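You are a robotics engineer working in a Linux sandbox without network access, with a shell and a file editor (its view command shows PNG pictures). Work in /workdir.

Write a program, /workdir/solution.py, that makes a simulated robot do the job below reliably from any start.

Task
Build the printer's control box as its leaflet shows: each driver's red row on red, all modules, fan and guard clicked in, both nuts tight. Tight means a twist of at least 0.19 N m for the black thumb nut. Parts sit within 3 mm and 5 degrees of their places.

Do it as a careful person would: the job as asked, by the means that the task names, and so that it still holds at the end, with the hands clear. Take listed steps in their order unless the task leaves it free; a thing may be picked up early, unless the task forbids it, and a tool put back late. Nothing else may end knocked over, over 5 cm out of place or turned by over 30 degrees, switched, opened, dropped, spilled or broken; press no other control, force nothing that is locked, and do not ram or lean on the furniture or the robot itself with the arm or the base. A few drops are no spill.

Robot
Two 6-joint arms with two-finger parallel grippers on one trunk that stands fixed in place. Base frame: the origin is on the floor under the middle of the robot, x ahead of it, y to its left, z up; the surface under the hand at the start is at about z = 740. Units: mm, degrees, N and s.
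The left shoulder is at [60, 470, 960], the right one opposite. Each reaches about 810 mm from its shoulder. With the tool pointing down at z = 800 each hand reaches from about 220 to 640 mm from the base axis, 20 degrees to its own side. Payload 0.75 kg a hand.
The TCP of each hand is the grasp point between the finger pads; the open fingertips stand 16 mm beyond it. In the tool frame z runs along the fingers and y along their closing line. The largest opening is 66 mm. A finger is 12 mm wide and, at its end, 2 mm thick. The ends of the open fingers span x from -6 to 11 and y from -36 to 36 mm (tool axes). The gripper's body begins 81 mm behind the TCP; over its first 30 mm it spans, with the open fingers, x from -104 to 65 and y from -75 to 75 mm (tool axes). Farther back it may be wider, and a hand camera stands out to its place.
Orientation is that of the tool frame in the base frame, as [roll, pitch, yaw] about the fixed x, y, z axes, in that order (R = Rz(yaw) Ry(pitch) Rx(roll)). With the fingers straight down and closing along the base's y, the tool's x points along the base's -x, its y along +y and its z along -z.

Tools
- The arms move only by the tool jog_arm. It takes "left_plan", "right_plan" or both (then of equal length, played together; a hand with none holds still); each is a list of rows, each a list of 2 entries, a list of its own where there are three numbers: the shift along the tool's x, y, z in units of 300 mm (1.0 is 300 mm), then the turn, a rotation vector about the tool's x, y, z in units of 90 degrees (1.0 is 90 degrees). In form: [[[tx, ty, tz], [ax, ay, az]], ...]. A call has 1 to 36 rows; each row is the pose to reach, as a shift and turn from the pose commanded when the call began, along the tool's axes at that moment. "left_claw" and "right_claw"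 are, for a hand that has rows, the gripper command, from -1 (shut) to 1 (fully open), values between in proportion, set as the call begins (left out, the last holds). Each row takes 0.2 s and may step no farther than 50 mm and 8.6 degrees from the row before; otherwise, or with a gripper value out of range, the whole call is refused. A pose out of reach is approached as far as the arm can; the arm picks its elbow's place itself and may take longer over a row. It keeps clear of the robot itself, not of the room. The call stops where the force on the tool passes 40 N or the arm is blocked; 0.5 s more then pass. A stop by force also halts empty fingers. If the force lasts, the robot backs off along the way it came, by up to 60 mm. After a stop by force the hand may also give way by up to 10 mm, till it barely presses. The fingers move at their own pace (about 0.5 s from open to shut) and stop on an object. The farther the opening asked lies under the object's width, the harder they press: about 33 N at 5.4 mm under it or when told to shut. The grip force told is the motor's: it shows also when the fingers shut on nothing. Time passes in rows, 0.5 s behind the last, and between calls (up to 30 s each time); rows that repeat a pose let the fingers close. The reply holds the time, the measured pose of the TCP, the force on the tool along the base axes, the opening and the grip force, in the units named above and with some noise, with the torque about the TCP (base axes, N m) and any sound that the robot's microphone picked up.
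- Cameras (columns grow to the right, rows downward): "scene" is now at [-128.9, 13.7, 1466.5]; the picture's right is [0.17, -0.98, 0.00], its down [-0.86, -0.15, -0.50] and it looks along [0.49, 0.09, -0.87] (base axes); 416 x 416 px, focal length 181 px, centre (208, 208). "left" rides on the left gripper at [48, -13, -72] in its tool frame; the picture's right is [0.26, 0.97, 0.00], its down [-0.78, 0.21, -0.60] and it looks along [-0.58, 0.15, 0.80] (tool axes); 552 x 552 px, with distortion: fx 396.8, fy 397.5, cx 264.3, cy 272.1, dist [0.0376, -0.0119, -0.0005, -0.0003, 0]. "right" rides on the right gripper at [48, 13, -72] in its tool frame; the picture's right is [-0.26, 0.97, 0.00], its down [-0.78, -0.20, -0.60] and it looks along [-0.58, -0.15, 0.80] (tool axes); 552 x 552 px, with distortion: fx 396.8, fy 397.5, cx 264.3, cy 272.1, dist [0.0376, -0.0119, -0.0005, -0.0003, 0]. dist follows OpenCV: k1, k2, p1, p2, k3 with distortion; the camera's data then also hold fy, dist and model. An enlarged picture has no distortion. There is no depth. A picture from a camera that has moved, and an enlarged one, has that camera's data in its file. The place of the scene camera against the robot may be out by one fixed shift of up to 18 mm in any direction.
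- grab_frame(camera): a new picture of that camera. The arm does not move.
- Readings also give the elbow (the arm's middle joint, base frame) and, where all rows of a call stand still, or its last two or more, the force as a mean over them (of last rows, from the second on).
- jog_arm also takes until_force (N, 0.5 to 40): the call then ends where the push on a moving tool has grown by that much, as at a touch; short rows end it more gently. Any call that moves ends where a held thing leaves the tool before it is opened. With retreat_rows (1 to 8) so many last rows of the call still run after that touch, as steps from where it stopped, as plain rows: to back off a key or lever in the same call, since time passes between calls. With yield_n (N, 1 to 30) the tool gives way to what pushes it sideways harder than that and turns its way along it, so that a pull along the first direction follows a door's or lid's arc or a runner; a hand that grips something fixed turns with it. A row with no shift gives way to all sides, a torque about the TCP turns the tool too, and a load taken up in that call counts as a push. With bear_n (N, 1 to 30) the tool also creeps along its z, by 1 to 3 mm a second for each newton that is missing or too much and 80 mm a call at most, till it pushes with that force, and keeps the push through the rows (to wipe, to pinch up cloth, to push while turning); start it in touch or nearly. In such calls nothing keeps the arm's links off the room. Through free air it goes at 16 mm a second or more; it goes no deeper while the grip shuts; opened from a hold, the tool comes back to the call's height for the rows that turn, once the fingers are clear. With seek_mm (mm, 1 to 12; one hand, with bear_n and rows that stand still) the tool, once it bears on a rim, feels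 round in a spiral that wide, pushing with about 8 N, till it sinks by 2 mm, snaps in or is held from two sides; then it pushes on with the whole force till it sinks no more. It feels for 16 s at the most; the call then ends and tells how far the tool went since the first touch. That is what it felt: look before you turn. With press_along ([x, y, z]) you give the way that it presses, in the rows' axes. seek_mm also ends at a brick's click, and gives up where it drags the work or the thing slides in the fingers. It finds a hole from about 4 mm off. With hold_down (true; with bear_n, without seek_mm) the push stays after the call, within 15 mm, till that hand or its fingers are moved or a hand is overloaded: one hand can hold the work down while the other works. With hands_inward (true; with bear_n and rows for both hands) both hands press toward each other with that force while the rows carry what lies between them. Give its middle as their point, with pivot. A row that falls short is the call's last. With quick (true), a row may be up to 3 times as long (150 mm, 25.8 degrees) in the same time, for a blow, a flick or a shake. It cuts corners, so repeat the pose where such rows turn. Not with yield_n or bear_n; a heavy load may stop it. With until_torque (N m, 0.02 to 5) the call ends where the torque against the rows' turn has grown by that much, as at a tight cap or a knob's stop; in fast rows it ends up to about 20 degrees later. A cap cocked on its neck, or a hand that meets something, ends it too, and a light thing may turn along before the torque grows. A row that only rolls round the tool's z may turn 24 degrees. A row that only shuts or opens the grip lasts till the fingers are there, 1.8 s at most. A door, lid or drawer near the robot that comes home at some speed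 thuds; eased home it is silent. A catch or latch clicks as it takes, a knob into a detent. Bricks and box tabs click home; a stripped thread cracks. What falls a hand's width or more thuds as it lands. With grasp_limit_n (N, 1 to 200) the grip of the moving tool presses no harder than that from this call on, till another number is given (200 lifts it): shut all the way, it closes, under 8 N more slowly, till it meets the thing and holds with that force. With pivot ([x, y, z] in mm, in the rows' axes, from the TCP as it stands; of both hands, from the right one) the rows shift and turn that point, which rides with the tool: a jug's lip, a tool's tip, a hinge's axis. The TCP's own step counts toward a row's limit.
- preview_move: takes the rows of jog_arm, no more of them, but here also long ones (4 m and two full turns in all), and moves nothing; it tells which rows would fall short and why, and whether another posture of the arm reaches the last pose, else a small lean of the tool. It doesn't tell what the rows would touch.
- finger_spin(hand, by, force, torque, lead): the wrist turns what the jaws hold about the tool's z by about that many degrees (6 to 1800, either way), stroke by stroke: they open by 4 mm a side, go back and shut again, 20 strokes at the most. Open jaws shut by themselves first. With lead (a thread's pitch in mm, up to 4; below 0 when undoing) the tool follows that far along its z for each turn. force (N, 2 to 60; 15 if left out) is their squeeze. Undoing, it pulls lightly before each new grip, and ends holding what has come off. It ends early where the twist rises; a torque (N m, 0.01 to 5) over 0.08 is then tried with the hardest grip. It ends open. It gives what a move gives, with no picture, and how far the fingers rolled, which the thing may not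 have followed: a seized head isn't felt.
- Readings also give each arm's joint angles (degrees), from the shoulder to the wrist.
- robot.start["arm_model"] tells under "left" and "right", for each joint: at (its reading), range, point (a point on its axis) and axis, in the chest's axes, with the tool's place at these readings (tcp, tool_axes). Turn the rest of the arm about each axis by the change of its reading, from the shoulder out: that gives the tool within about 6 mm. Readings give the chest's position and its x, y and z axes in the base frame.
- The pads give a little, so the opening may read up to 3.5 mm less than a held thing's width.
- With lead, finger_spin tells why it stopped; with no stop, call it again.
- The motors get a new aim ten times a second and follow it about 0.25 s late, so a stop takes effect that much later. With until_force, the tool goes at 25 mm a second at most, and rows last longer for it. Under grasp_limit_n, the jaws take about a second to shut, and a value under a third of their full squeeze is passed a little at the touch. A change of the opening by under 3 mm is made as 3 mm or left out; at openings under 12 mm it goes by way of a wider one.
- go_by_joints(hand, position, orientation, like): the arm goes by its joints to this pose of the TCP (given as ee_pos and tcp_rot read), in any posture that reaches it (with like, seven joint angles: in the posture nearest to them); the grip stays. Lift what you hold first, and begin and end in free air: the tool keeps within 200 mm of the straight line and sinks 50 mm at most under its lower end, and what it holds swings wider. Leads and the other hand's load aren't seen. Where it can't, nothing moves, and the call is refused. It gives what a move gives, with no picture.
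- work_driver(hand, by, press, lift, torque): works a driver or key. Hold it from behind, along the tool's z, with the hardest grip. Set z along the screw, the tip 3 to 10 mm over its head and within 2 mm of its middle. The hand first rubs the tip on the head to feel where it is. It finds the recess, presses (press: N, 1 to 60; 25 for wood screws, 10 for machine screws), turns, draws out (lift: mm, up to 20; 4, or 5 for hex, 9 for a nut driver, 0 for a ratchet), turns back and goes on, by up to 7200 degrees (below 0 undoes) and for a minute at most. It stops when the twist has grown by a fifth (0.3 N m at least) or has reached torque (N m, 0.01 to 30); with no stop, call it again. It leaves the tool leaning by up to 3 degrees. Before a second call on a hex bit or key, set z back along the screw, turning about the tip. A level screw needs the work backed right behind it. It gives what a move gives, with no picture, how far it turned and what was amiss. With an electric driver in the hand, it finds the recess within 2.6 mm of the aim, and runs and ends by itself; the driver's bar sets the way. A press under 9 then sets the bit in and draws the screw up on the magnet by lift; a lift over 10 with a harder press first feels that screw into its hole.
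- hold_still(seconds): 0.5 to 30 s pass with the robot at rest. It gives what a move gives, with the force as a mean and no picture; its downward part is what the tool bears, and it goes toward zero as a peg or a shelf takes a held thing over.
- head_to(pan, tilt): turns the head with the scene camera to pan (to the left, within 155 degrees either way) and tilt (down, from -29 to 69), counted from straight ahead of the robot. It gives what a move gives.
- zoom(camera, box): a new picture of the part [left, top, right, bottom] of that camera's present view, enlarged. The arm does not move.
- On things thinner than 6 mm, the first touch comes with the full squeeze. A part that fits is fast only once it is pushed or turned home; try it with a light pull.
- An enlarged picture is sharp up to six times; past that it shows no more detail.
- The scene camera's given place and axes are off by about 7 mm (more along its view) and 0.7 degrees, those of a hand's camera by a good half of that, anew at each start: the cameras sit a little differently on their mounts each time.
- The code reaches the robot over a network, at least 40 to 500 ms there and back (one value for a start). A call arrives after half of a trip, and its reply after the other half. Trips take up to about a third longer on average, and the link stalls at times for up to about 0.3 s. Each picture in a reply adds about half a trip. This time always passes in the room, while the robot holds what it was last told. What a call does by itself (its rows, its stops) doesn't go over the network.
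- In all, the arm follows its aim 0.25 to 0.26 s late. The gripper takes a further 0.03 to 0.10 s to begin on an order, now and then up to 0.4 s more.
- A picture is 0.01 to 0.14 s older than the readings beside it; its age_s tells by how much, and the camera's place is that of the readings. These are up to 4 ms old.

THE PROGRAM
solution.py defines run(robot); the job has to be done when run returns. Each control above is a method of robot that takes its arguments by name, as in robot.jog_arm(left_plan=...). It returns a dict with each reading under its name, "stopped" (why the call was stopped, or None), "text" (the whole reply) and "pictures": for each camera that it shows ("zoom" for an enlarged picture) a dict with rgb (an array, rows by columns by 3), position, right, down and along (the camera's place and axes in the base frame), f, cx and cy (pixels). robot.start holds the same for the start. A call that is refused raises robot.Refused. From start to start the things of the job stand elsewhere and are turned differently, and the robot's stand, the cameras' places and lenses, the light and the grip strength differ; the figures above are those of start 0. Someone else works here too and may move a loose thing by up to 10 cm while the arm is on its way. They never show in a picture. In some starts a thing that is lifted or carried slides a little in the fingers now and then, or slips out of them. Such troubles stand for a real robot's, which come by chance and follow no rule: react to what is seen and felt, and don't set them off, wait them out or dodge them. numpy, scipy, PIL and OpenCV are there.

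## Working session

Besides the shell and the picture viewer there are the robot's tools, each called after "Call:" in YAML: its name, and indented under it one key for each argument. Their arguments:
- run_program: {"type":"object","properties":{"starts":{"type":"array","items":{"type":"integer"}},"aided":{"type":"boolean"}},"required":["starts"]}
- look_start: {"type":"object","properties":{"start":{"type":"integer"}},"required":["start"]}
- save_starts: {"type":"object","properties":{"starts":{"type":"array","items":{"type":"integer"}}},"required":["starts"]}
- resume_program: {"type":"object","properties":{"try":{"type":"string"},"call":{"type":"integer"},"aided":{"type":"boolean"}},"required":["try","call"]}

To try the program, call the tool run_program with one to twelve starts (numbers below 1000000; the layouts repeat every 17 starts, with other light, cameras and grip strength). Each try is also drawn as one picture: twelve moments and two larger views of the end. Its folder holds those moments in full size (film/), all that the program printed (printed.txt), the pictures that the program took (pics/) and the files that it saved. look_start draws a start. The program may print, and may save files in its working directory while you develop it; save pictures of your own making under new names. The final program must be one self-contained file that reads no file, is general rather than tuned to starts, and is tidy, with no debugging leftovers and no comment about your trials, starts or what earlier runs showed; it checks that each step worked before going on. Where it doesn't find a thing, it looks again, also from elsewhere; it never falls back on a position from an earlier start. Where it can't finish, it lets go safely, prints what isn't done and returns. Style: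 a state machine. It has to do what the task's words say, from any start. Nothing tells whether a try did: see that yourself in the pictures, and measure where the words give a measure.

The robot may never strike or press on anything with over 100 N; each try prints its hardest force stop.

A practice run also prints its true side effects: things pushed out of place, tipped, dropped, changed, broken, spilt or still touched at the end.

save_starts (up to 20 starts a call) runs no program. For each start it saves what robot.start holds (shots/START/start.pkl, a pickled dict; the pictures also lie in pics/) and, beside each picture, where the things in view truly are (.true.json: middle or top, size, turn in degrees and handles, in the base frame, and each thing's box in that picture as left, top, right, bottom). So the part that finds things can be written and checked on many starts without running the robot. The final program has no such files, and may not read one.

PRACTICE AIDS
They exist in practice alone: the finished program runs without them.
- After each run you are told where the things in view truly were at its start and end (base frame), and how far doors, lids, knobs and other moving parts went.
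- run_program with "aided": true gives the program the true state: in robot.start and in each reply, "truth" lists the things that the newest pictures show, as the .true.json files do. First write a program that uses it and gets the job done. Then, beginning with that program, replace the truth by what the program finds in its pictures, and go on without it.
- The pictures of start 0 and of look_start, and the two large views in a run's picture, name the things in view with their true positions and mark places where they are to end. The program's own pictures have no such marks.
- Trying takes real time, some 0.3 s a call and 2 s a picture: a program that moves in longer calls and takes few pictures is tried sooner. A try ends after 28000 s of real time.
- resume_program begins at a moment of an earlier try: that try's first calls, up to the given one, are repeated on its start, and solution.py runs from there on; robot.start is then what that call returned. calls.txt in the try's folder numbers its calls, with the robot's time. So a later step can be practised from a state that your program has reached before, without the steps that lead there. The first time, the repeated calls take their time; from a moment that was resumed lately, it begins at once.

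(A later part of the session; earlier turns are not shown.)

```bash
cd /workdir && cat src/j_job.py
```

```text
# ---------------------------------------------------------------- the job: each state returns the next one

STROKE, TIGHT = 150.0, 0.36


class Job(Bench):

    def __init__(self, robot):
        super().__init__(robot)
        self.part, self.missing, self.take, self.opening = self.board, self.board, self.grasp, 66
        _, self.arm, self.grip, self.place, self.turn = NO_WAY._replace(arm=self.left)
        self.visits, self.searches = collections.Counter(), collections.Counter()
        self.misses, self.failures, self.blind, self.quitting = 0, 0, False, False

    def advance(self, state):
        """Run one state, and give the next."""
        self.visits[self.part, state] += 1
        try:
            if self.visits[self.part, state] > 48 and not self.quitting:
                raise Hopeless(f'the {self.part.name} has had too many tries')
            return state()
        except (Trouble, self.robot.Refused, np.linalg.LinAlgError, cv2.error) as trouble:
            print(f'{self.part.name}: {trouble}')
            if self.quitting:
                return self.report if state == self.finish else self.finish
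            return self.begin if state == self.begin else self.recover
        except Hopeless as reason:
            print(f'Giving up: {reason}.')
            return self.finish if self.quitting else self.give_up

    def begin(self):
        """Find the kit, with the hands' cameras where the head camera fails, and get to know the arms."""
        for arm in self.arms:
            arm.go_home()
        self.robot.head_to(pan=0, tilt=48)
        kit = [self.hood, self.holder, self.plate, self.board, self.strip, self.fan, self.guard, *self.nuts]
        seen = self.survey(kit)
        for thing in kit:
            if thing not in seen:
                height = thing.pose[2, 3]
                if not self.hunt(thing, np.mean(SPOTS, axis=0)):
                    raise Hopeless(f'the {thing.name} is nowhere to be seen')
                thing.leave_at(flat(*thing.pose[:2, 3], height, yaw_of(thing.pose)))
        self.calibrate()
        return self.choose

    def choose(self):
        """Take up the leaflet's next part, and settle how to handle it."""
        if self.quitting or self.guard.fitted:
            return self.finish
        part = self.part = next(part for part in self.parts if not part.fitted)
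        self.level()
        for planner, self.take, self.opening in ((self.plan_fit, self.grasp, part.opening), (self.plan_stage, self.grasp, part.opening),
                                                 (self.plan_fetch, self.fetch, 66), (self.plan_rake, self.rake, part.straddle)):
            way = planner(part)
            if way is not NO_WAY:
                break
        else:
            raise Hopeless(f'the {part.name} is out of reach')
        _, self.arm, self.grip, self.place, self.turn = way
        self.misses, self.failures, self.blind, self.arm.clicked = 0, 0, False, False
        self.park(self.right if self.arm is self.left else self.left)
        return self.preview if part in self.wide and self.place is part.place else self.approach

    def preview(self):
        """Measure the seat of a wide part now, since the part will hide it."""
        arm = self.arm
        seat = self.part.place.pose
        self.travel(arm, arm.vantage(raised(seat @ spin(self.turn) @ self.grip, 30), seat[:3, 3]), claw=66)
        self.missing = self.plate
        return self.approach if self.look(arm.picture(), self.plate, 10) else self.search

    def approach(self):
        """Bring the open fingers over the part."""
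        arm, part = self.arm, self.part
        sight = self.missing = part if part.base in (None, self.rest) else part.base
        depth, planned, guessed = part.top - part.floor, part.pose, not part.root.measured
        self.travel(arm, arm.vantage(raised(part.pose @ self.grip, depth), part.pose[:3, 3]), claw=self.opening)
        if not self.look(arm.picture(), sight, 20):
            return self.search
        if norm(between(planned, part.pose)[:2]) > 12 or guessed and arm.spare(part.pose @ self.grip) < 10:
            return self.choose
        arm.hover(raised(part.pose @ self.grip, depth - 8))
        if not self.look(arm.picture(), sight, 3):
            return self.search
        return self.take

    def close_on(self):
        """Come down round the part, and shut the fingers."""
        arm, part = self.arm, self.part
        target, depth = part.pose @ self.grip, part.top - part.floor
        for height, side in ((depth + 3, 9), (depth / 2, 4), (0, 0)):
            arm.slide(arm.miss(raised(arm.slant(target, side), height - side), TIP))
        arm.rest(claw=0)

    def fetch(self):
        """Drag a part nearer that lies too far off for a good grip."""
        arm, part = self.arm, self.part
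        self.close_on()
        if arm.gap > part.width / 2:
            pull = shift(*45 * unit((arm.shoulder - part.pose[:3, 3]) * (1, 1, 0)))
            arm.move(raised(pull @ arm.tool, 2), pace=6, free=False)
            part.found_at(pull @ part.pose)
            arm.rest()
        arm.claw(66)
        arm.move(raised(arm.tool, 45), pace=12)
        return self.search

    def rake(self):
        """Draw a part nearer that no grip reaches, with one finger's pad pressed on its top."""
        arm, part = self.arm, self.part
        arm.close_in(part.pose @ self.grip, TIP)
        arm.slide(-5 * UP)
        arm.slide(32 * unit((arm.shoulder - part.pose[:3, 3]) * (1, 1, 0)))
        arm.move(raised(arm.tool, 45), pace=12)
        return self.search

    def search(self):
        """Look again for what is not where it was: with the head camera, or with the hands' if that has not helped."""
        thing = self.missing
        for arm in self.arms:
            self.park(arm)
        self.searches[thing] += 1
        seen = self.survey([thing]) if self.searches[thing] % 3 else []
        if not (seen or self.hunt(thing, thing.pose[:3, 3])):
            raise Hopeless(f'the {thing.name} is nowhere to be seen')
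        return self.retake if self.part.turned else self.carry if self.part.base is self.arm else self.choose

    def holding(self):
        """Whether the fingers are shut on a part that is free to be carried."""
        return self.part.base is self.arm and self.arm.gap > 2.5 and not self.part.turned

    def clear_seat(self):
        """Lift the held part off whatever it was being put on."""
        near = self.place and norm(self.proud()[:2]) < 15
        self.arm.rest()
        self.arm.move(raised(self.arm.tool, max(self.place.entry - self.proud()[2], 0) + 18 if near else 20), pace=8)

    def recover(self):
        """Get clear after a trouble, and find out whether the part is still in the fingers."""
        arm, part = self.arm, self.part
        arm.rest()
        if self.holding():
            self.clear_seat()
            self.blind = not self.look_in_hand(arm.picture(), part)
            return self.set_down if self.blind and part not in self.modules else self.carry
        arm.claw(part.opening)
        arm.move(raised(arm.tool, 45), pace=12)
        if part.turned:
            return self.regrip
        return self.refind if part.base is arm else self.choose

    def set_down(self):
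        """Put the held part down by feel, however it lies in the fingers."""
        way = NO_WAY if self.part in (*self.wide, *self.modules) else self.plan_rest(self.part)
        self.place, self.turn = (self.part.source, 0) if way is NO_WAY else (way.place, way.turn)
        self.failures, self.blind = 0, True
        return self.carry

    def refind(self):
        """Look for a part that has left the fingers."""
        part = self.part
        if not self.hunt(part.leave_at(part.pose), part.pose[:3, 3]):
            raise Hopeless(f'the {part.name} is lost')
        off = inv(part.place.pose) @ part.pose
        if part.turned and norm(off[:2, 3]) < 4 and tilt_of(off) < 10:
            return self.regrip
        part.turned = 0.0
        if norm(off[:3, 3]) < 2.5 and tilt_of(off) < 5 and (part in (*self.sleeves, self.hood) or self.arm.clicked):
            part.put(part.place.home, part.place.seat).fitted = True
        return self.choose

    def grasp(self):
        arm, part = self.arm, self.part
        self.close_on()
        if abs(arm.gap + 1 - part.width) > 3:
            raise Trouble('the fingers did not close on it')
        held = inv(arm.tool) @ part.pose
        part.source = Place(self.holder, part.local, part.place.entry) if part.base is self.holder else Place(None, part.pose)
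        part.put(arm, shift(y=-apply(held, (*part.centre, part.floor))[1]) @ held)
        part.gripped, part.likeness = part.local, 0.52
        return self.lift

    def lift(self):
        """Lift the part.  If the holder comes up with it, set both down again for a new grip."""
        arm, part = self.arm, self.part
        arm.move(raised(arm.tool, 25), pace=8)
        pic, holder = self.check(), part.source.home
        if holder is None or self.look(pic, holder, 3) or self.look(pic, holder, 12):
            return self.carry
        self.place = part.source
        arm.move(self.place.pose @ inv(part.local), pace=6, free=False)
        arm.slide(-(self.proud()[2] + 1) * UP)
        return self.release

    def target(self):
        """The tool's pose that has the held part just over where it first meets its seat.

        After failures the aim goes outward on a spiral, and comes back to the middle every third time.
        """
        radius = 0.8 * np.sqrt(self.failures) * (self.failures % 3 != 1)
        aside = rot((0, 0, 137.5 * self.failures)) @ (radius, 0, self.place.entry - 0.3)
        return self.place.pose @ shift(*aside) @ spin(self.turn) @ inv(self.part.local)

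    def point(self):
        """Where the held part meets its seat, in the tool frame."""
        return apply(self.part.local, (0, 0, -self.place.entry * (self.part in self.modules)))

    def proud(self):
        """How far the part is from its seat, in the seat's axes."""
        return (inv(self.place.pose) @ self.part.pose)[:3, 3]

    def aside(self):
        """How far the part is beside the spot that it was aimed at."""
        return norm(self.arm.miss(self.target(), self.point())[:2])

    def askew(self):
        return tilt_of(inv(self.place.pose) @ self.part.pose)

    def awkward(self):
        """Whether the part has shifted so far in the fingers that it needs a new grip."""
        arm, part = self.arm, self.part
        tool, shifted = raised(self.target(), -self.place.entry), tilt_of(self.grip @ part.local)
        return self.place is part.place and (arm.spare(tool) < -6 or arm.bend(tool) < 2 or shifted > (7 if part in self.wide else 25))

    def check(self):
        """Measure how the part lies in the fingers.  Gives the picture."""
        pic = self.arm.picture()
        if not (self.look_in_hand(pic, self.part) or self.blind):
            raise Trouble('it is not seen in the fingers')
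        return pic

    def see_seat(self, pic, doubt):
        """Measure the seat, unless the part hides it.  Tells whether all is well."""
        home = self.place.home
        self.missing = self.plate if self.part in self.sleeves else self.hood if home is self.fan else home
        return self.part in self.wide or home is None or self.look(pic, self.missing, doubt)

    def carry(self):
        if self.awkward():
            return self.put_back
        if self.place.home is None or self.part in self.wide:
            self.travel(self.arm, self.arm.slant(self.target(), 60))
            return self.offer
        seat, home = self.place.pose[:3, 3], self.place.home.pose[:3, 3]
        self.travel(self.arm, self.arm.vantage(self.target(), seat, (seat + home) / 2))
        return self.offer if self.see_seat(self.check(), 10) else self.search

    def put_back(self):
        """Take the part back to where it came from, for a new grip."""
        if self.part in self.sleeves:
            return self.set_down
        self.place, self.turn, self.failures = self.part.source, 0, 0
        return self.carry

    def offer(self):
        """Line the part up over its seat."""
        arm, part = self.arm, self.part
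        aimed = self.target()
        arm.hover(aimed, self.place.entry)
        if self.blind and not self.place.entry:
            return self.feel_down
        pic = self.check()
        if norm(between(aimed, self.target())[3:]) > 3:
            return self.back_off
        if apply(inv(arm.tool), self.place.pose[:3, 3])[0] < 35 and not self.see_seat(pic, 2):
            return self.carry
        miss = arm.close_in(self.target(), self.point(), self.place.entry)
        if not self.place.entry:
            return self.lower
        if part in self.nuts:
            return self.screw
        if miss > (1.3 if part in self.snaps else 1.0) + 0.1 * self.misses:
            self.misses += 1
            return self.back_off
        return self.press if part in self.snaps and self.place is part.place else self.enter

    def retry(self):
        self.failures, self.misses = self.failures + 1, 0
        if self.failures > 15:
            raise Hopeless(f'the {self.part.name} does not go in')
        return self.back_off

    def back_off(self):
        self.clear_seat()
        return self.put_back if self.awkward() else self.offer

    def enter(self):
        """Stir the part under a slowly growing push till its holes drop over the studs."""
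        wide, entry = self.part in self.wide, self.place.entry
        for _ in range(2):
            self.arm.wiggle(3.5, self.point(), 1.1, 1.0 if wide else 0.4, 30, 26)
            if self.proud()[2] < entry - 2.5:
                self.look_in_hand(self.arm.picture(), self.part)
                seen = inv(self.place.pose) @ self.part.pose
                if seen[2, 3] + wide * STUD_X * abs(seen[2, 0]) < entry - 3.5 and self.aside() < 3.5:
                    return self.lower
            if self.askew() > 2.5 or self.aside() > 3.5:
                break
        return self.retry

    def lower(self):
        arm, part = self.arm, self.part
        while self.proud()[2] > 2.5:
            before = self.proud()[2]
            arm.slide(-min(before - 0.5, 14) * UP, 4)
            if before - self.proud()[2] < 0.5 and arm.force[2] > 9:
                if not self.place.entry:
                    break
                return self.retry
        if self.place.entry:
            self.look_in_hand(arm.picture(), part)
            if norm(self.proud()[:2]) > (7 if part in self.sleeves else 4.5) or self.askew() > 6:
                return self.retry
        if self.place is self.board.place:
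            return self.pull
        arm.slide(-2.5 * UP)
        return self.release

    def feel_down(self):
        """Come down in short steps till the table takes the part."""
        arm = self.arm
        for _ in range(12):
            before = arm.tool[2, 3]
            arm.slide(arm.miss(self.target(), TIP) * (0.4, 0.4, 0) - 4 * UP, 3)
            if before - arm.tool[2, 3] < 1.5 and arm.force[2] > 7:
                break
        return self.release

    def press(self):
        """Stir the part into its socket, under a growing push, till it snaps home.

        The fan and its guard would tip in the fingers if they were pushed hard on the rim, so they start lighter.
        """
        arm, tippy = self.arm, self.part in (self.fan, self.guard)
        arm.clicked = False
        arm.slide(-1.5 * UP)
        for force in (4, 6, 8, 12, 16, 20, 24, 28)[0 if tippy else 2:]:
            arm.wiggle(force, self.point(), 1.2, 0.6)
            if arm.clicked:
                return self.release
            if self.aside() > 2.6 or tippy and force > 6 and self.proud()[2] > self.place.entry - 2:
                break
        return self.retry

    def pull(self):
        """Pull the plate, by the board on its studs, to where both hands reach all of it."""
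        arm = self.arm
        self.plate.found_at(self.board.pose @ inv(self.place.seat))
        arm.move(shift(*(self.site() - self.plate.pose)[:2, 3]) @ arm.tool, pace=10, free=False)
        self.plate.found_at(self.board.pose @ inv(self.place.seat))
        return self.release

    def screw(self):
        """Stir the nut over the tip of its stud, start it on the thread, and try it with a light pull."""
        arm = self.arm
        arm.slide(-1.0 * UP)
        arm.wiggle(4, self.point(), 1.4, 0.4, 30)
        start = arm.wound
        arm.roll(STROKE - start, 10, 0.5 * PITCH, until_torque=0.12)
        before = self.proud()[2]
        arm.move(raised(arm.tool, 7), pace=4, free=False)
        if self.proud()[2] > before + 4.3:
            return self.retry
        self.part.turned = max(arm.wound - start, 1)
        return self.regrip

    def spin_down(self):
        """Turn the nut as far as the wrist goes, and tighten it once it meets the roof."""
        arm, nut = self.arm, self.part
        start = arm.wound - nut.turned
        if not arm.roll(STROKE - arm.wound, 10, (STROKE - arm.wound) / 250, until_torque=0.12):
            for _ in range(8):
                arm.roll(2, 1.1)
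                if arm.twist > TIGHT and arm.wound - start > 3.5 * 360:
                    return self.release
                if arm.twist > 1.5 * TIGHT:
                    raise Trouble('it binds on its thread')
        nut.turned = arm.wound - start
        if nut.turned > 10 * 360:
            raise Hopeless(f'the {nut.name} does not get tight')
        return self.spin_down if arm.wound < STROKE - 30 else self.regrip

    def regrip(self):
        """Let go of the nut, and turn the wrist back."""
        arm, nut = self.arm, self.part
        arm.rest()
        arm.claw(52)
        nut.put(self.hood, raised(self.place.seat, max(THREAD - PITCH * nut.turned / 360, 0)))
        arm.roll(-STROKE - arm.wound, 22)
        self.misses = 0
        return self.retake

    def retake(self):
        """Take the nut again, with its middle on the wrist's axis."""
        arm, nut = self.arm, self.part
        grip = raised(nut.grip(arm.bearing(nut.pose[:3, 3]) + STROKE - yaw_of(nut.pose), 0), 2.5)
        if norm(arm.miss(self.place.pose @ grip, TIP)) > 70:
            self.travel(arm, raised(self.place.pose @ grip, 60), claw=52)
        arm.hover(self.place.pose @ grip)
        pic, self.missing = arm.picture(), self.hood
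        placed = self.look(pic, self.hood, 4) or self.look(pic, self.hood, 20)
        T, share = locate(pic, [(nut.shape, nut.pose)] + self.scenery(nut), 4, (2, 2, 1, 0.5, 0.5, 0.1))
        off = between(nut.pose, T)[:2]
        if share < ENOUGH or norm(off) > 3:
            return self.refind if placed else self.search
        if arm.close_in(shift(*off) @ self.place.pose @ grip, TIP) > 1.4 + 0.3 * self.misses:
            self.misses += 1
            return self.retake
        arm.rest(claw=0, lean=0.7)
        if abs(arm.gap + 1 - nut.width) > 3:
            raise Trouble('the fingers did not close on it')
        nut.put(arm, inv(arm.tool) @ T)
        return self.spin_down

    def release(self):
        """Let go, and see that the part sits where it should."""
        arm, part, place = self.arm, self.part, self.place
        clicked = arm.clicked
        arm.rest(lean=1.0 * clicked)
        if clicked and not arm.clicked:
            return self.press
        arm.claw(part.opening)
        if place is not part.place:
            if place.home:
                part.put(place.home, place.seat)
            else:
                left = part.pose
                part.leave_at(place.pose, part.play).put(None, left).measured = True
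            arm.move(raised(arm.tool, 45), pace=12)
            return self.choose
        part.put(place.home, place.seat)
        arm.move(raised(arm.tool, 30), arm.vantage(raised(arm.tool, -20), part.pose[:3, 3]), pace=15)
        if not (part in self.nuts or self.seated(arm.picture()) or self.seated(self.view(part.pose[:3, 3], 30, 200))):
            return self.refind
        part.fitted = arm.clicked == clicked
        return self.choose

    def seated(self, pic):
        """Whether the picture shows the part down on its seat."""
        part = self.part
        self.look(pic, part if part in self.wide else part.place.home, 25 if part is self.board else 6)
        T, share = locate(pic, [(part.shape, part.pose)] + self.scenery(part), 2, (0.5, 0.5, 3, 1, 1, 1))
        return share > 0.6 * ENOUGH and (inv(part.pose) @ T)[2, 3] < 3

    def give_up(self):
        self.quitting = True
        if not self.holding():
            return self.finish
        self.clear_seat()
        return self.set_down

    def finish(self):
        """Open the hands and take them away."""
        for arm in self.arms:
            if arm.gap < self.part.opening - 3:
                arm.rest()
                arm.claw(self.part.opening)
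            self.park(arm)
        return self.report

    def report(self):
        left = [part.name for part in self.parts if not part.fitted]
        print('Not done: ' + ', '.join(left) + '.' if left else 'The control box is built.')


def run(robot):
    job = Job(robot)
    state = job.begin
    while state:
        state = job.advance(state)
```

```bash
cd /workdir && grep -n "right nut" runs/080_start166/log.txt | head -5; grep -n "" runs/080_start166/log.txt | awk -F: '{print}' | sed -n '/== state.*right nut/,$p' | cut -c1-220 | head -150
```

```text
1251:-- approach right nut r tilt 30 stage 
1255:-- choose right nut  @3378s
1257:-- approach right nut r tilt 30 stage 
1262:-- grasp right nut  
1267:-- lift right nut  
```

```bash
cd /workdir && sed -n '1245,1480p' runs/080_start166/log.txt | cut -c1-200
```

```text
 c752 l claw 39.4 proud [0.72 1.13 0.53] F[ 3. -5. -5.] gap 39.2/0
 c753 l move err [ 0.68 -0.93  7.15 -0.89 -0.34  1.12] F[  7. -11.  -4.] gap 39.2/0
== state choose at call 753
-- choose left nut  @3349s
 c754 l move err [-3.42 -0.56 -0.27 -0.25 -0.01  0.36] F[-5. -3. -7.] gap 39.2/0
== state approach at call 754
-- approach right nut r tilt 30 stage 
 c755 r move err [-1.67  3.21 -0.72 -0.04  0.03  0.37] F[3. 2. 4.] gap 39.5/0
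   v323 c756 look doubt 20 share 0.68 moved [-5.51  5.31 -0.74 -0.05  0.    7.08] 0.6s
== state choose at call 756
-- choose right nut  @3378s
== state approach at call 756
-- approach right nut r tilt 30 stage 
 c757 r move err [ 0.99  1.84 -1.21 -0.15  0.04  0.15] F[4. 1. 5.] gap 39.5/0
   v324 c758 look doubt 20 share 0.67 moved [-0.3   0.03 -0.11  0.03  0.11 -3.89] 0.3s
 c759 r move err [-0.38  0.78  1.69  0.2  -0.19  0.24] F[-14.  -8.   5.] gap 39.5/0
   v325 c760 look doubt 3 share 0.55 moved [ 0.57  0.19 -0.5  -0.    0.01 -0.22] 0.4s
-- grasp right nut  
 c761 r slide [  3.17   5.17 -13.1 ] F[-18. -11.   4.] gap 39.5/0
 c762 r slide [ 2.87  1.6  -8.1 ] F[-22. -12.   4.] gap 39.5/0
 c763 r slide [-0.82  1.3  -6.02] F[-8. -4.  5.] gap 39.5/0
 c764 r rest  F[-3. -2. -2.] gap 24.1/29
-- lift right nut  
 c765 r move err [-0.76 -0.32  1.05 -0.01 -0.21 -0.23] F[22. 10. -8.] gap 24.1/29
   v326 c766 look_in_hand doubt 2 share 0.74 moved [-0.52 -0.14 -0.04  0.11 -0.06 -0.07] 0.5s
-- carry right nut  
 c767 r move err [-1.11  0.42 -1.27 -0.17 -0.13  0.47] proud [16.57  3.48 58.42] F[ -7. -15.  -1.] gap 24.1/29
== state offer at call 767
-- offer right nut  
 c768 r move err [-1.72 -0.57 -0.82 -0.24 -0.25  0.05] proud [11.03  1.17 20.87] F[ -6. -14.   2.] gap 24.1/30
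   v327 c769 look_in_hand doubt 2 share 0.81 moved [-0.56 -0.15  0.03  0.06 -0.19 -0.17] 0.4s
 c770 r slide [  0.31   5.31 -10.13] proud [ 5.7   1.32 11.04] F[ -7. -15.   3.] gap 24.1/29
 c771 r slide [-0.56  2.87 -6.34] proud [0.99 1.04 4.45] F[ -6. -16.   2.] gap 24.1/29
 c772 r slide [-0.68 -0.34 -2.95] proud [-1.43  1.68  5.57] F[2. 3. 3.] gap 24.1/29
 c773 r slide [-1.55 -1.9  -5.87] proud [1.   0.59 0.59] F[3. 4. 4.] gap 24.1/29
 c773 r close_in miss [-0.59  1.   -0.89] askew [ 0.49 -0.63  0.17] proud [1.   0.59 0.59] F[3. 4. 4.] gap 24.1/29
-- lower right nut  
 c774 r slide [-0.  -0.  -2.5] proud [0.01 1.28 0.4 ] F[2. 2. 6.] gap 24.1/29
-- release right nut  
 c775 r rest  proud [0.17 0.77 0.4 ] F[ -6. -10.  -2.] gap 24.1/29
 c776 r claw 39.4 proud [0.04 0.9  0.8 ] F[-2. -4. -1.] gap 39.2/0
 c777 r move err [-0.26  0.53  1.01  0.1   0.18 -0.02] F[-2. -1. -8.] gap 39.2/0
== state choose at call 777
-- choose right nut  @3442s
 c778 r move err [ 4.52 -0.43 -0.9   0.18 -0.11  0.27] F[-5.  3. -7.] gap 39.2/0
== state approach at call 778
-- approach right nut l tilt 0  
 c779 l move err [ 2.76  0.24  1.36 -0.05  0.12  0.11] F[-8. 12. -1.] gap 39.2/0
   v328 c780 look doubt 20 share 0.67 moved [-1.35 -1.07  0.83 -0.    0.12 -0.51] 0.5s
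 c781 l move err [-0.33 -0.76 -0.33  0.1  -0.27  0.02] F[-7. 11.  2.] gap 39.2/0
   v329 c782 look doubt 3 share 0.55 moved [ 0.7  -0.23 -0.07 -0.11  0.02 -0.02] 0.5s
-- grasp right nut  
 c783 l slide [  0.96  -6.62 -11.57] F[-8. 10.  3.] gap 39.2/0
 c784 l slide [-1.12 -4.17 -9.21] F[-7. 11.  3.] gap 39.2/0
 c785 l slide [ 0.27 -1.82 -5.66] F[-7. 11.  2.] gap 39.2/0
 c786 l rest  F[-2.  1. -3.] gap 24.1/29
-- lift right nut  
 c787 l move err [-0.44  1.06 -2.42  0.31  0.05 -0.  ] F[-1.  0. -6.] gap 24.1/29
   v330 c788 look_in_hand doubt 2 share 0.62 moved [ 0.82 -0.02 -0.53  0.32  0.82 -0.13] 0.5s
   v331 c788 look_in_hand doubt 2 share 0.62 moved [ 3.23  0.02 -0.41  0.22  0.76 -0.11] 0.5s
   v332 c788 look_in_hand doubt 2 share 0.62 moved [-1.56 -0.04 -0.69  0.3   0.93 -0.07] 0.5s
-- carry right nut  
 c789 l move err [ 0.06  2.96  2.46 -0.16  0.14 -0.12] F[-9. 18. -3.] gap 24.1/29
   v333 c790 look_in_hand doubt 2 share 0.60 moved [ 0.91  0.11 -0.57 -0.08  1.1   0.04] 0.5s
   v334 c790 look_in_hand doubt 2 share 0.60 moved [ 3.27  0.14 -0.39 -0.1   0.99  0.  ] 0.4s
   v335 c790 look_in_hand doubt 2 share 0.61 moved [-1.42  0.09 -0.77 -0.09  1.28  0.18] 0.4s
   v336 c790 look doubt 10 share 0.69 moved [ 1.95  0.87  0.6  -0.04  0.09 -0.28] 0.4s
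== state offer at call 790
-- offer right nut  
 c791 l move err [ 0.27 -3.04 -0.23 -0.11 -0.28  0.09] proud [-7.96  3.5  29.48] F[-9. 19.  1.] gap 24.1/29
   v337 c792 look_in_hand doubt 2 share 0.61 moved [ 0.75  0.08 -0.41  0.    0.86 -0.01] 0.5s
   v338 c792 look_in_hand doubt 2 share 0.60 moved [ 3.13  0.11 -0.24 -0.01  0.78 -0.06] 0.4s
   v339 c792 look_in_hand doubt 2 share 0.60 moved [-1.65  0.06 -0.55 -0.    0.94  0.  ] 0.4s
   v340 c792 look doubt 2 share 0.81 moved [ 0.04 -0.15  0.68 -0.    0.01  0.11] 0.0s
 c793 l slide [ -1.23  -2.14 -10.56] proud [-5.28  2.31 18.78] F[-8. 19.  1.] gap 24.1/29
 c794 l slide [-0.99 -2.43 -6.08] proud [-3.45  0.2  11.91] F[-9. 19.  2.] gap 24.1/29
 c795 l slide [ 0.55 -1.98 -2.41] proud [-1.24  1.03  9.5 ] F[-10.  20.   1.] gap 24.1/29
 c796 l slide [-0.75 -0.86 -1.8 ] proud [-0.08  0.52  8.7 ] F[-6. 16.  2.] gap 24.1/29
 c796 l close_in miss [-0.5  -0.16 -1.  ] askew [-0.58 -0.28  0.03] proud [-0.08  0.52  8.7 ] F[-6. 16.  2.] gap 24.1/29
== state screw at call 796
-- screw right nut  
 c797 l slide [-0. -0. -1.] proud [-0.14  0.18  8.  ] F[-6. 14.  2.] gap 24.1/30
 c798 l wiggle 4 proud [-0.25  0.67  5.83] F[-1.  4.  7.] gap 24.1/29
 c799 l roll 144.06659442024932 proud [0.34 0.07 5.29] q -149.7 twist 0.04 F[  4. -10.  14.] gap 24.1/28
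 c800 l move err [-0.79  1.5  -0.48  0.71  0.38 -0.3 ] proud [-1.49 -0.59 11.8 ] F[-11.  23. -14.] gap 24.5/29
-- retry right nut  
-- back_off right nut  
 c801 l rest  proud [-1.12 -0.99 11.3 ] F[-10.  20. -10.] gap 24.5/29
 c802 l move err [-2.08  2.99 -8.86  1.41  0.87 -0.02] proud [-4.85 -2.84 20.44] F[ -7.  16. -17.] gap 24.8/29
== state offer at call 802
-- offer right nut  
   <803 jog_arm> stopped in row 15 (left hand): the force on the tool passed its limit at 40 N (the readings are from after the stop); the commanded pose is now the measured one
 c803 l move err [  -6.88   -8.41  -15.26   -0.45    1.83 -126.89] proud [-3.25 -4.14 14.43] F[-2.  4. -5.] gap 24.5/29
TROUBLE right nut: the left arm was stopped in row 15 (left hand): the force on the tool passed its limit at 40 N (the readings are from after the stop); the commanded pose is now the measured one
== state recover at call 803
-- recover right nut  
 c804 l rest  proud [-2.56 -4.05 13.23] F[ -1.   2. -13.] gap 24.5/29
 c805 l rest  proud [-2.66 -4.04 13.53] F[ -3.   6. -12.] gap 24.5/29
 c806 l move err [-1.17  2.   -6.67  1.02  0.65 -0.03] proud [-5.15 -5.08 24.86] F[  3.  -4. -18.] gap 25.2/29
   v341 c807 look_in_hand doubt 2 share 0.39 moved [ 1.81 -0.45  1.27 -0.73  2.91  0.44] 0.5s
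   v342 c807 look_in_hand doubt 2 share 0.09 moved [ 0.66 -0.18  0.21 -0.16 -0.15  0.25] 0.4s
   v343 c807 look_in_hand doubt 2 share 0.39 moved [-0.29 -0.48  0.88 -0.7   3.42  0.55] 0.5s
   v344 c807 look_in_hand doubt 3 share 0.63 moved [ 0.25  0.8   3.32 -5.77  3.9   0.79] 0.5s
   v345 c807 look_in_hand doubt 3 share 0.63 moved [ 0.09  0.69 -0.7  -5.69  4.01  0.87] 0.4s
   v346 c807 look_in_hand doubt 8 share 0.62 moved [ 0.32  0.82  3.22 -5.69  4.19  5.64] 0.7s
-- carry right nut  
   <808 jog_arm> stopped in row 7 (left hand): the force on the tool passed its limit at 40 N (the readings are from after the stop); the commanded pose is now the measured one
 c808 l move err [  -1.16  -32.61  -44.99   -1.78   -3.83 -127.65] proud [-8.32 -5.94 32.67] F[-2.  4. -6.] gap 25.5/29
TROUBLE right nut: the left arm was stopped in row 7 (left hand): the force on the tool passed its limit at 40 N (the readings are from after the stop); the commanded pose is now the measured one
== state recover at call 808
-- recover right nut  
 c809 l rest  proud [-8.55 -5.9  33.17] F[ -5.   8. -12.] gap 25.5/29
 c810 l rest  proud [-8.41 -6.1  33.47] F[ -7.  12. -13.] gap 25.5/29
   <811 jog_arm> stopped in row 5 (left hand): the held thing left the tool; the commanded pose is now the measured one
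 c811 l move err [-0.57 -2.5  17.24 -1.39 -0.84 -0.25] proud [-5.46 -6.79 68.71] F[-4.  7. -1.] gap 0.0/21
TROUBLE right nut: the left arm was stopped in row 5 (left hand): the held thing left the tool; the commanded pose is now the measured one
== state recover at call 811
-- recover right nut  
 c812 l rest  proud [-5.99 -7.13 69.02] F[ 0.  0. -7.] gap 0.0/20
 c813 l claw 39.4 proud [-5.07 -6.78 73.  ] F[ 12. -23.   0.] gap 38.8/0
 c814 l move err [ 0.41 -0.61 11.36 -1.22 -0.58 -0.18] F[-9. 21. -6.] gap 38.8/0
== state refind at call 814
-- refind right nut  
 c816 l move err [-1.72  1.05  1.11 -0.06 -0.12  0.26] F[-6. -2. -6.] gap 38.8/0
 c817 r move err [-0.42  0.28  1.57 -0.2  -0.38  0.23] F[ -6. -14.  -4.] gap 66.1/0
   v347 c818 search doubt 5 share 0.74 moved [ 0.09 -0.09  2.64  1.69 -3.31  5.54] 0.2s
   search merit 0.70 (array([318.88, -38.18, 809.4 ]), -169, 4) 0.5s
 c819 r move err [-1.13  0.06 -0.65 -0.1  -0.01  0.13] F[-2. -2.  4.] gap 66.1/0
   v348 c820 hunt doubt 12 share 0.69 moved [-0.73  0.5  -0.5   0.87  2.24 -3.24] 0.4s
== state choose at call 820
-- choose right nut  @3682s
== state approach at call 820
-- approach right nut r tilt 0  
 c821 r move err [ 1.15  0.27  1.66  0.1  -0.32 -0.09] F[ 8. 12. -2.] gap 38.8/0
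   v349 c822 look doubt 20 share 0.67 moved [ 0.32  0.04 -0.77 -0.35  0.14 -4.96] 0.4s
 c823 r move err [-0.17  0.9   1.12 -0.09  0.19  0.  ] F[ -6. -12.   1.] gap 38.8/0
   v350 c824 look doubt 3 share 0.62 moved [ 0.43  0.48 -1.04 -1.4   0.51 -0.27] 0.4s
-- grasp right nut  
 c825 r slide [ -0.12   6.36 -12.36] F[ -7. -12.   1.] gap 38.8/0
 c826 r slide [-1.38  3.08 -8.78] F[ -5. -10.   2.] gap 38.8/0
 c827 r slide [ 0.55  1.84 -5.8 ] F[ -6. -11.   2.] gap 38.8/0
 c828 r rest  F[ 7. 12.  1.] gap 24.1/29
-- lift right nut  
 c829 r move err [ -5.49  -4.33 -21.39  -1.73   1.38   0.12] proud [ 4.8  -7.24  8.24] F[  1.   7. -23.] gap 24.1/29
   v351 c830 look_in_hand doubt 2 share 0.65 moved [ 0.35 -0.15  0.05  0.33 -0.84 -0.02] 0.7s
   v352 c830 look_in_hand doubt 2 share 0.65 moved [ 2.73 -0.15  0.19  0.28 -1.01 -0.01] 0.5s
   v353 c830 look_in_hand doubt 2 share 0.65 moved [-2.01 -0.13 -0.11  0.33 -0.65 -0.01] 0.7s
-- carry right nut  
   <831 jog_arm> stopped in row 4 (right hand): the force on the tool passed its limit at 40 N (the readings are from after the stop); the commanded pose is now the measured one
 c831 r move err [-10.69   5.13 -56.99  -3.8    1.1   -5.79] proud [ 13.94 -11.44  20.74] F[-1. -1. -2.] gap 24.5/29
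TROUBLE right nut: the right arm was stopped in row 4 (right hand): the force on the tool passed its limit at 40 N (the readings are from after the stop); the commanded pose is now the measured one
== state recover at call 831
-- recover right nut  
 c832 r rest  proud [ 14.34 -11.33  19.75] F[  6.   9. -10.] gap 24.5/29
 c833 r rest  proud [ 14.34 -11.32  19.75] F[ 3.  5. -9.] gap 24.5/29
 c834 r move err [ -2.02  -0.55 -13.8   -0.86   0.69   0.13] proud [ 14.84 -13.65  25.97] F[  4.   9. -25.] gap 24.8/29
   v354 c835 look_in_hand doubt 2 share 0.57 moved [ 0.63 -0.02  0.86  1.18 -1.16 -0.2 ] 0.7s
   v355 c835 look_in_hand doubt 2 share 0.07 moved [0.55 0.47 0.43 0.01 0.02 0.06] 0.6s
   v356 c835 look_in_hand doubt 2 share 0.56 moved [-1.61  0.04  0.58  1.06 -0.77 -0.21] 0.6s
-- carry right nut  
   <836 jog_arm> stopped in row 6 (right hand): the arm was blocked; the commanded pose is now the measured one
 c836 r move err [-15.09  -0.23 -44.45  -7.2    2.14  -4.92] proud [ 19.7  -17.27  33.42] F[-4. -8. -7.] gap 25.2/29
TROUBLE right nut: the right arm was stopped in row 6 (right hand): the arm was blocked; the commanded pose is now the measured one
== state recover at call 836
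-- recover right nut  
 c837 r rest  proud [ 20.47 -17.27  32.83] F[  7.   9. -10.] gap 24.8/29
 c838 r rest  proud [ 21.53 -17.38  31.23] F[  1.   2. -12.] gap 24.8/29
 c839 r move err [ -1.82  -0.74 -13.21  -0.87   0.55  -0.25] proud [ 22.25 -19.51  38.07] F[  6.  10. -25.] gap 24.8/29
   v357 c840 look_in_hand doubt 2 share 0.55 moved [-0.14 -0.12  1.13  1.08 -0.84 -0.31] 0.6s
   v358 c840 look_in_hand doubt 2 share 0.56 moved [ 2.2  -0.14  1.31  1.1  -1.05 -0.28] 0.7s
   v359 c840 look_in_hand doubt 2 share 0.53 moved [-2.2  -0.09  0.7   1.09 -0.09 -0.38] 0.8s
-- carry right nut  
   <841 jog_arm> stopped in row 6 (right hand): the force on the tool passed its limit at 40 N (the readings are from after the stop); the commanded pose is now the measured one
 c841 r move err [-15.24  -9.04 -39.22  -9.51   2.08  -3.98] proud [ 29.33 -19.02  38.77] F[ -9. -16. -11.] gap 24.8/29
TROUBLE right nut: the right arm was stopped in row 6 (right hand): the force on the tool passed its limit at 40 N (the readings are from after the stop); the commanded pose is now the measured one
== state recover at call 841
-- recover right nut  
 c842 r rest  proud [ 27.86 -18.99  40.58] F[ -6.  -8. -15.] gap 24.8/29
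 c843 r rest  proud [ 25.74 -18.18  44.25] F[ -8. -13. -14.] gap 25.2/29
 c844 r move err [-0.86  3.05 -6.28 -0.5   0.2   0.37] proud [ 22.78 -18.67  58.  ] F[  5.  11. -22.] gap 25.2/29
   v360 c845 look_in_hand doubt 2 share 0.32 moved [ 0.17  0.16  1.73  0.53  0.48 -0.48] 0.6s
   v361 c845 look_in_hand doubt 2 share 0.33 moved [2.22 0.15 2.35 0.56 0.58 0.19] 0.6s
   v362 c845 look_in_hand doubt 2 share 0.33 moved [-1.09  0.24  0.48  0.35  2.51 -0.14] 0.6s
   v363 c845 look_in_hand doubt 3 share 0.59 moved [-0.55 -1.38  3.41  6.84  2.04  4.89] 0.6s
   v364 c845 look_in_hand doubt 3 share 0.59 moved [ 0.04 -1.54 -0.4   6.89  2.32  0.83] 0.6s
   v365 c845 look_in_hand doubt 8 share 0.61 moved [-0.52 -1.48  3.36  7.2   3.14 -4.15] 0.7s
-- carry right nut  
   <846 jog_arm> stopped in row 7 (right hand): the force on the tool passed its limit at 40 N (the readings are from after the stop); the commanded pose is now the measured one
 c846 r move err [-13.14  -9.39 -43.44 -15.33   1.18   0.95] proud [ 33.08 -18.17  34.47] F[ -9. -12. -12.] gap 24.8/29
TROUBLE right nut: the right arm was stopped in row 7 (right hand): the force on the tool passed its limit at 40 N (the readings are from after the stop); the commanded pose is now the measured one
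== state recover at call 846
-- recover right nut  
 c847 r rest  proud [ 32.44 -16.64  36.68] F[ -5.  -7. -15.] gap 24.5/29
 c848 r rest  proud [ 32.54 -15.99  37.46] F[ -7.  -9. -16.] gap 24.5/29
 c849 r move err [-0.06  2.34 -6.77 -0.7   0.12  0.31] proud [ 30.5  -15.79  50.75] F[  5.  10. -22.] gap 24.8/28
   v366 c850 look_in_hand doubt 2 share 0.58 moved [-0.73 -0.26  2.02  0.29 -2.38 -0.41] 0.5s
   v367 c850 look_in_hand doubt 2 share 0.59 moved [ 1.55 -0.26  2.25  0.15 -2.77 -0.33] 0.5s
   v368 c850 look_in_hand doubt 2 share 0.54 moved [-2.27 -0.14  1.06  0.21 -0.78  0.23] 0.5s
-- carry right nut  
   <851 jog_arm> stopped in row 6 (right hand): the force on the tool passed its limit at 40 N (the readings are from after the stop); the commanded pose is now the measured one
 c851 r move err [ -7.38 -15.01 -43.36 -13.79   0.72   1.37] proud [ 39.39 -13.2   34.52] F[ -8. -14. -10.] gap 24.5/29
TROUBLE right nut: the right arm was stopped in row 6 (right hand): the force on the tool passed its limit at 40 N (the readings are from after the stop); the commanded pose is now the measured one
== state recover at call 851
-- recover right nut  
 c852 r rest  proud [ 39.12 -13.22  35.02] F[ -4.  -6. -13.] gap 24.5/29
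 c853 r rest  proud [ 38.76 -13.13  35.42] F[ -5.  -9. -14.] gap 24.5/29
   <854 jog_arm> stopped in row 4 (right hand): the held thing left the tool; the commanded pose is now the measured one
 c854 r move err [ 4.8   4.03  7.49  1.33 -1.06  0.02] proud [34.93 -7.26 62.8 ] F[-4. -6. -1.] gap 0.0/23
TROUBLE right nut: the right arm was stopped in row 4 (right hand): the held thing left the tool; the commanded pose is now the measured one
== state recover at call 854
-- recover right nut  
 c855 r rest  proud [34.49 -7.23 63.2 ] F[-1. -2. -7.] gap 0.0/23
 c856 r claw 39.4 proud [34.29 -7.07 63.58] F[ 2.  4. -5.] gap 38.8/0
 c857 r move err [ 0.71  1.34 10.1   1.24 -0.71 -0.05] F[ 1.  1. -6.] gap 38.8/0
== state refind at call 857
-- refind right nut  
 c858 r move err [-0.62  0.57 -1.62 -0.13  0.12  0.03] F[ 9. 13. -1.] gap 66.1/0
   v369 c859 search doubt 5 share 0.35 moved [ 0.06  0.18  0.2  -1.68 -7.03 -8.39] 0.1s
   search merit 0.36 (array([300.64,   5.65, 774.62]), -166, 7) 0.3s
 c860 r move err [-1.32 -1.92 -0.02 -0.01 -0.01 -0.23] F[-5.  2. -7.] gap 66.1/0
 c861 l move err [-0.11 -0.5   1.07 -0.35 -0.11 -0.13] F[-7. 13. -3.] gap 66.1/0
   v370 c862 search doubt 5 share 0.70 moved [-0.06  0.43  2.35 -0.48 -1.69 -5.3 ] 0.2s
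   search merit 0.70 (array([294.03,  71.96, 805.56]), 180, 2) 0.4s
 c863 l move err [-1.15  0.85  0.9  -0.05  0.02 -0.08] F[ 2. -1.  6.] gap 66.1/0
   v371 c864 hunt doubt 12 share 0.72 moved [-0.44 -0.21 -0.77  0.8   1.67 -6.31] 0.3s
== state choose at call 864
-- choose right nut  @3936s
== state approach at call 864
-- approach right nut l tilt 0  
 c865 l move err [-1.96  0.94 -2.06  0.8   0.27  0.08] F[  8. -14.  -2.] gap 38.8/0
   v372 c866 look doubt 20 share 0.59 moved [ 0.6   0.37 -0.46  0.35 -0.52  0.47] 0.3s
 c867 l move err [ 0.92  0.65  1.36  0.14 -0.   -0.27] F[-6. 11.  2.] gap 38.8/0
   v373 c868 look doubt 3 share 0.41 moved [-0.75 -0.11 -0.46  0.87 -1.15 -0.22] 0.3s
-- grasp right nut  
 c869 l slide [ -1.77  -7.54 -12.36] F[-6. 12.  3.] gap 38.8/0
 c870 l slide [-0.44 -2.79 -7.72] F[-4.  9.  4.] gap 38.8/0
```

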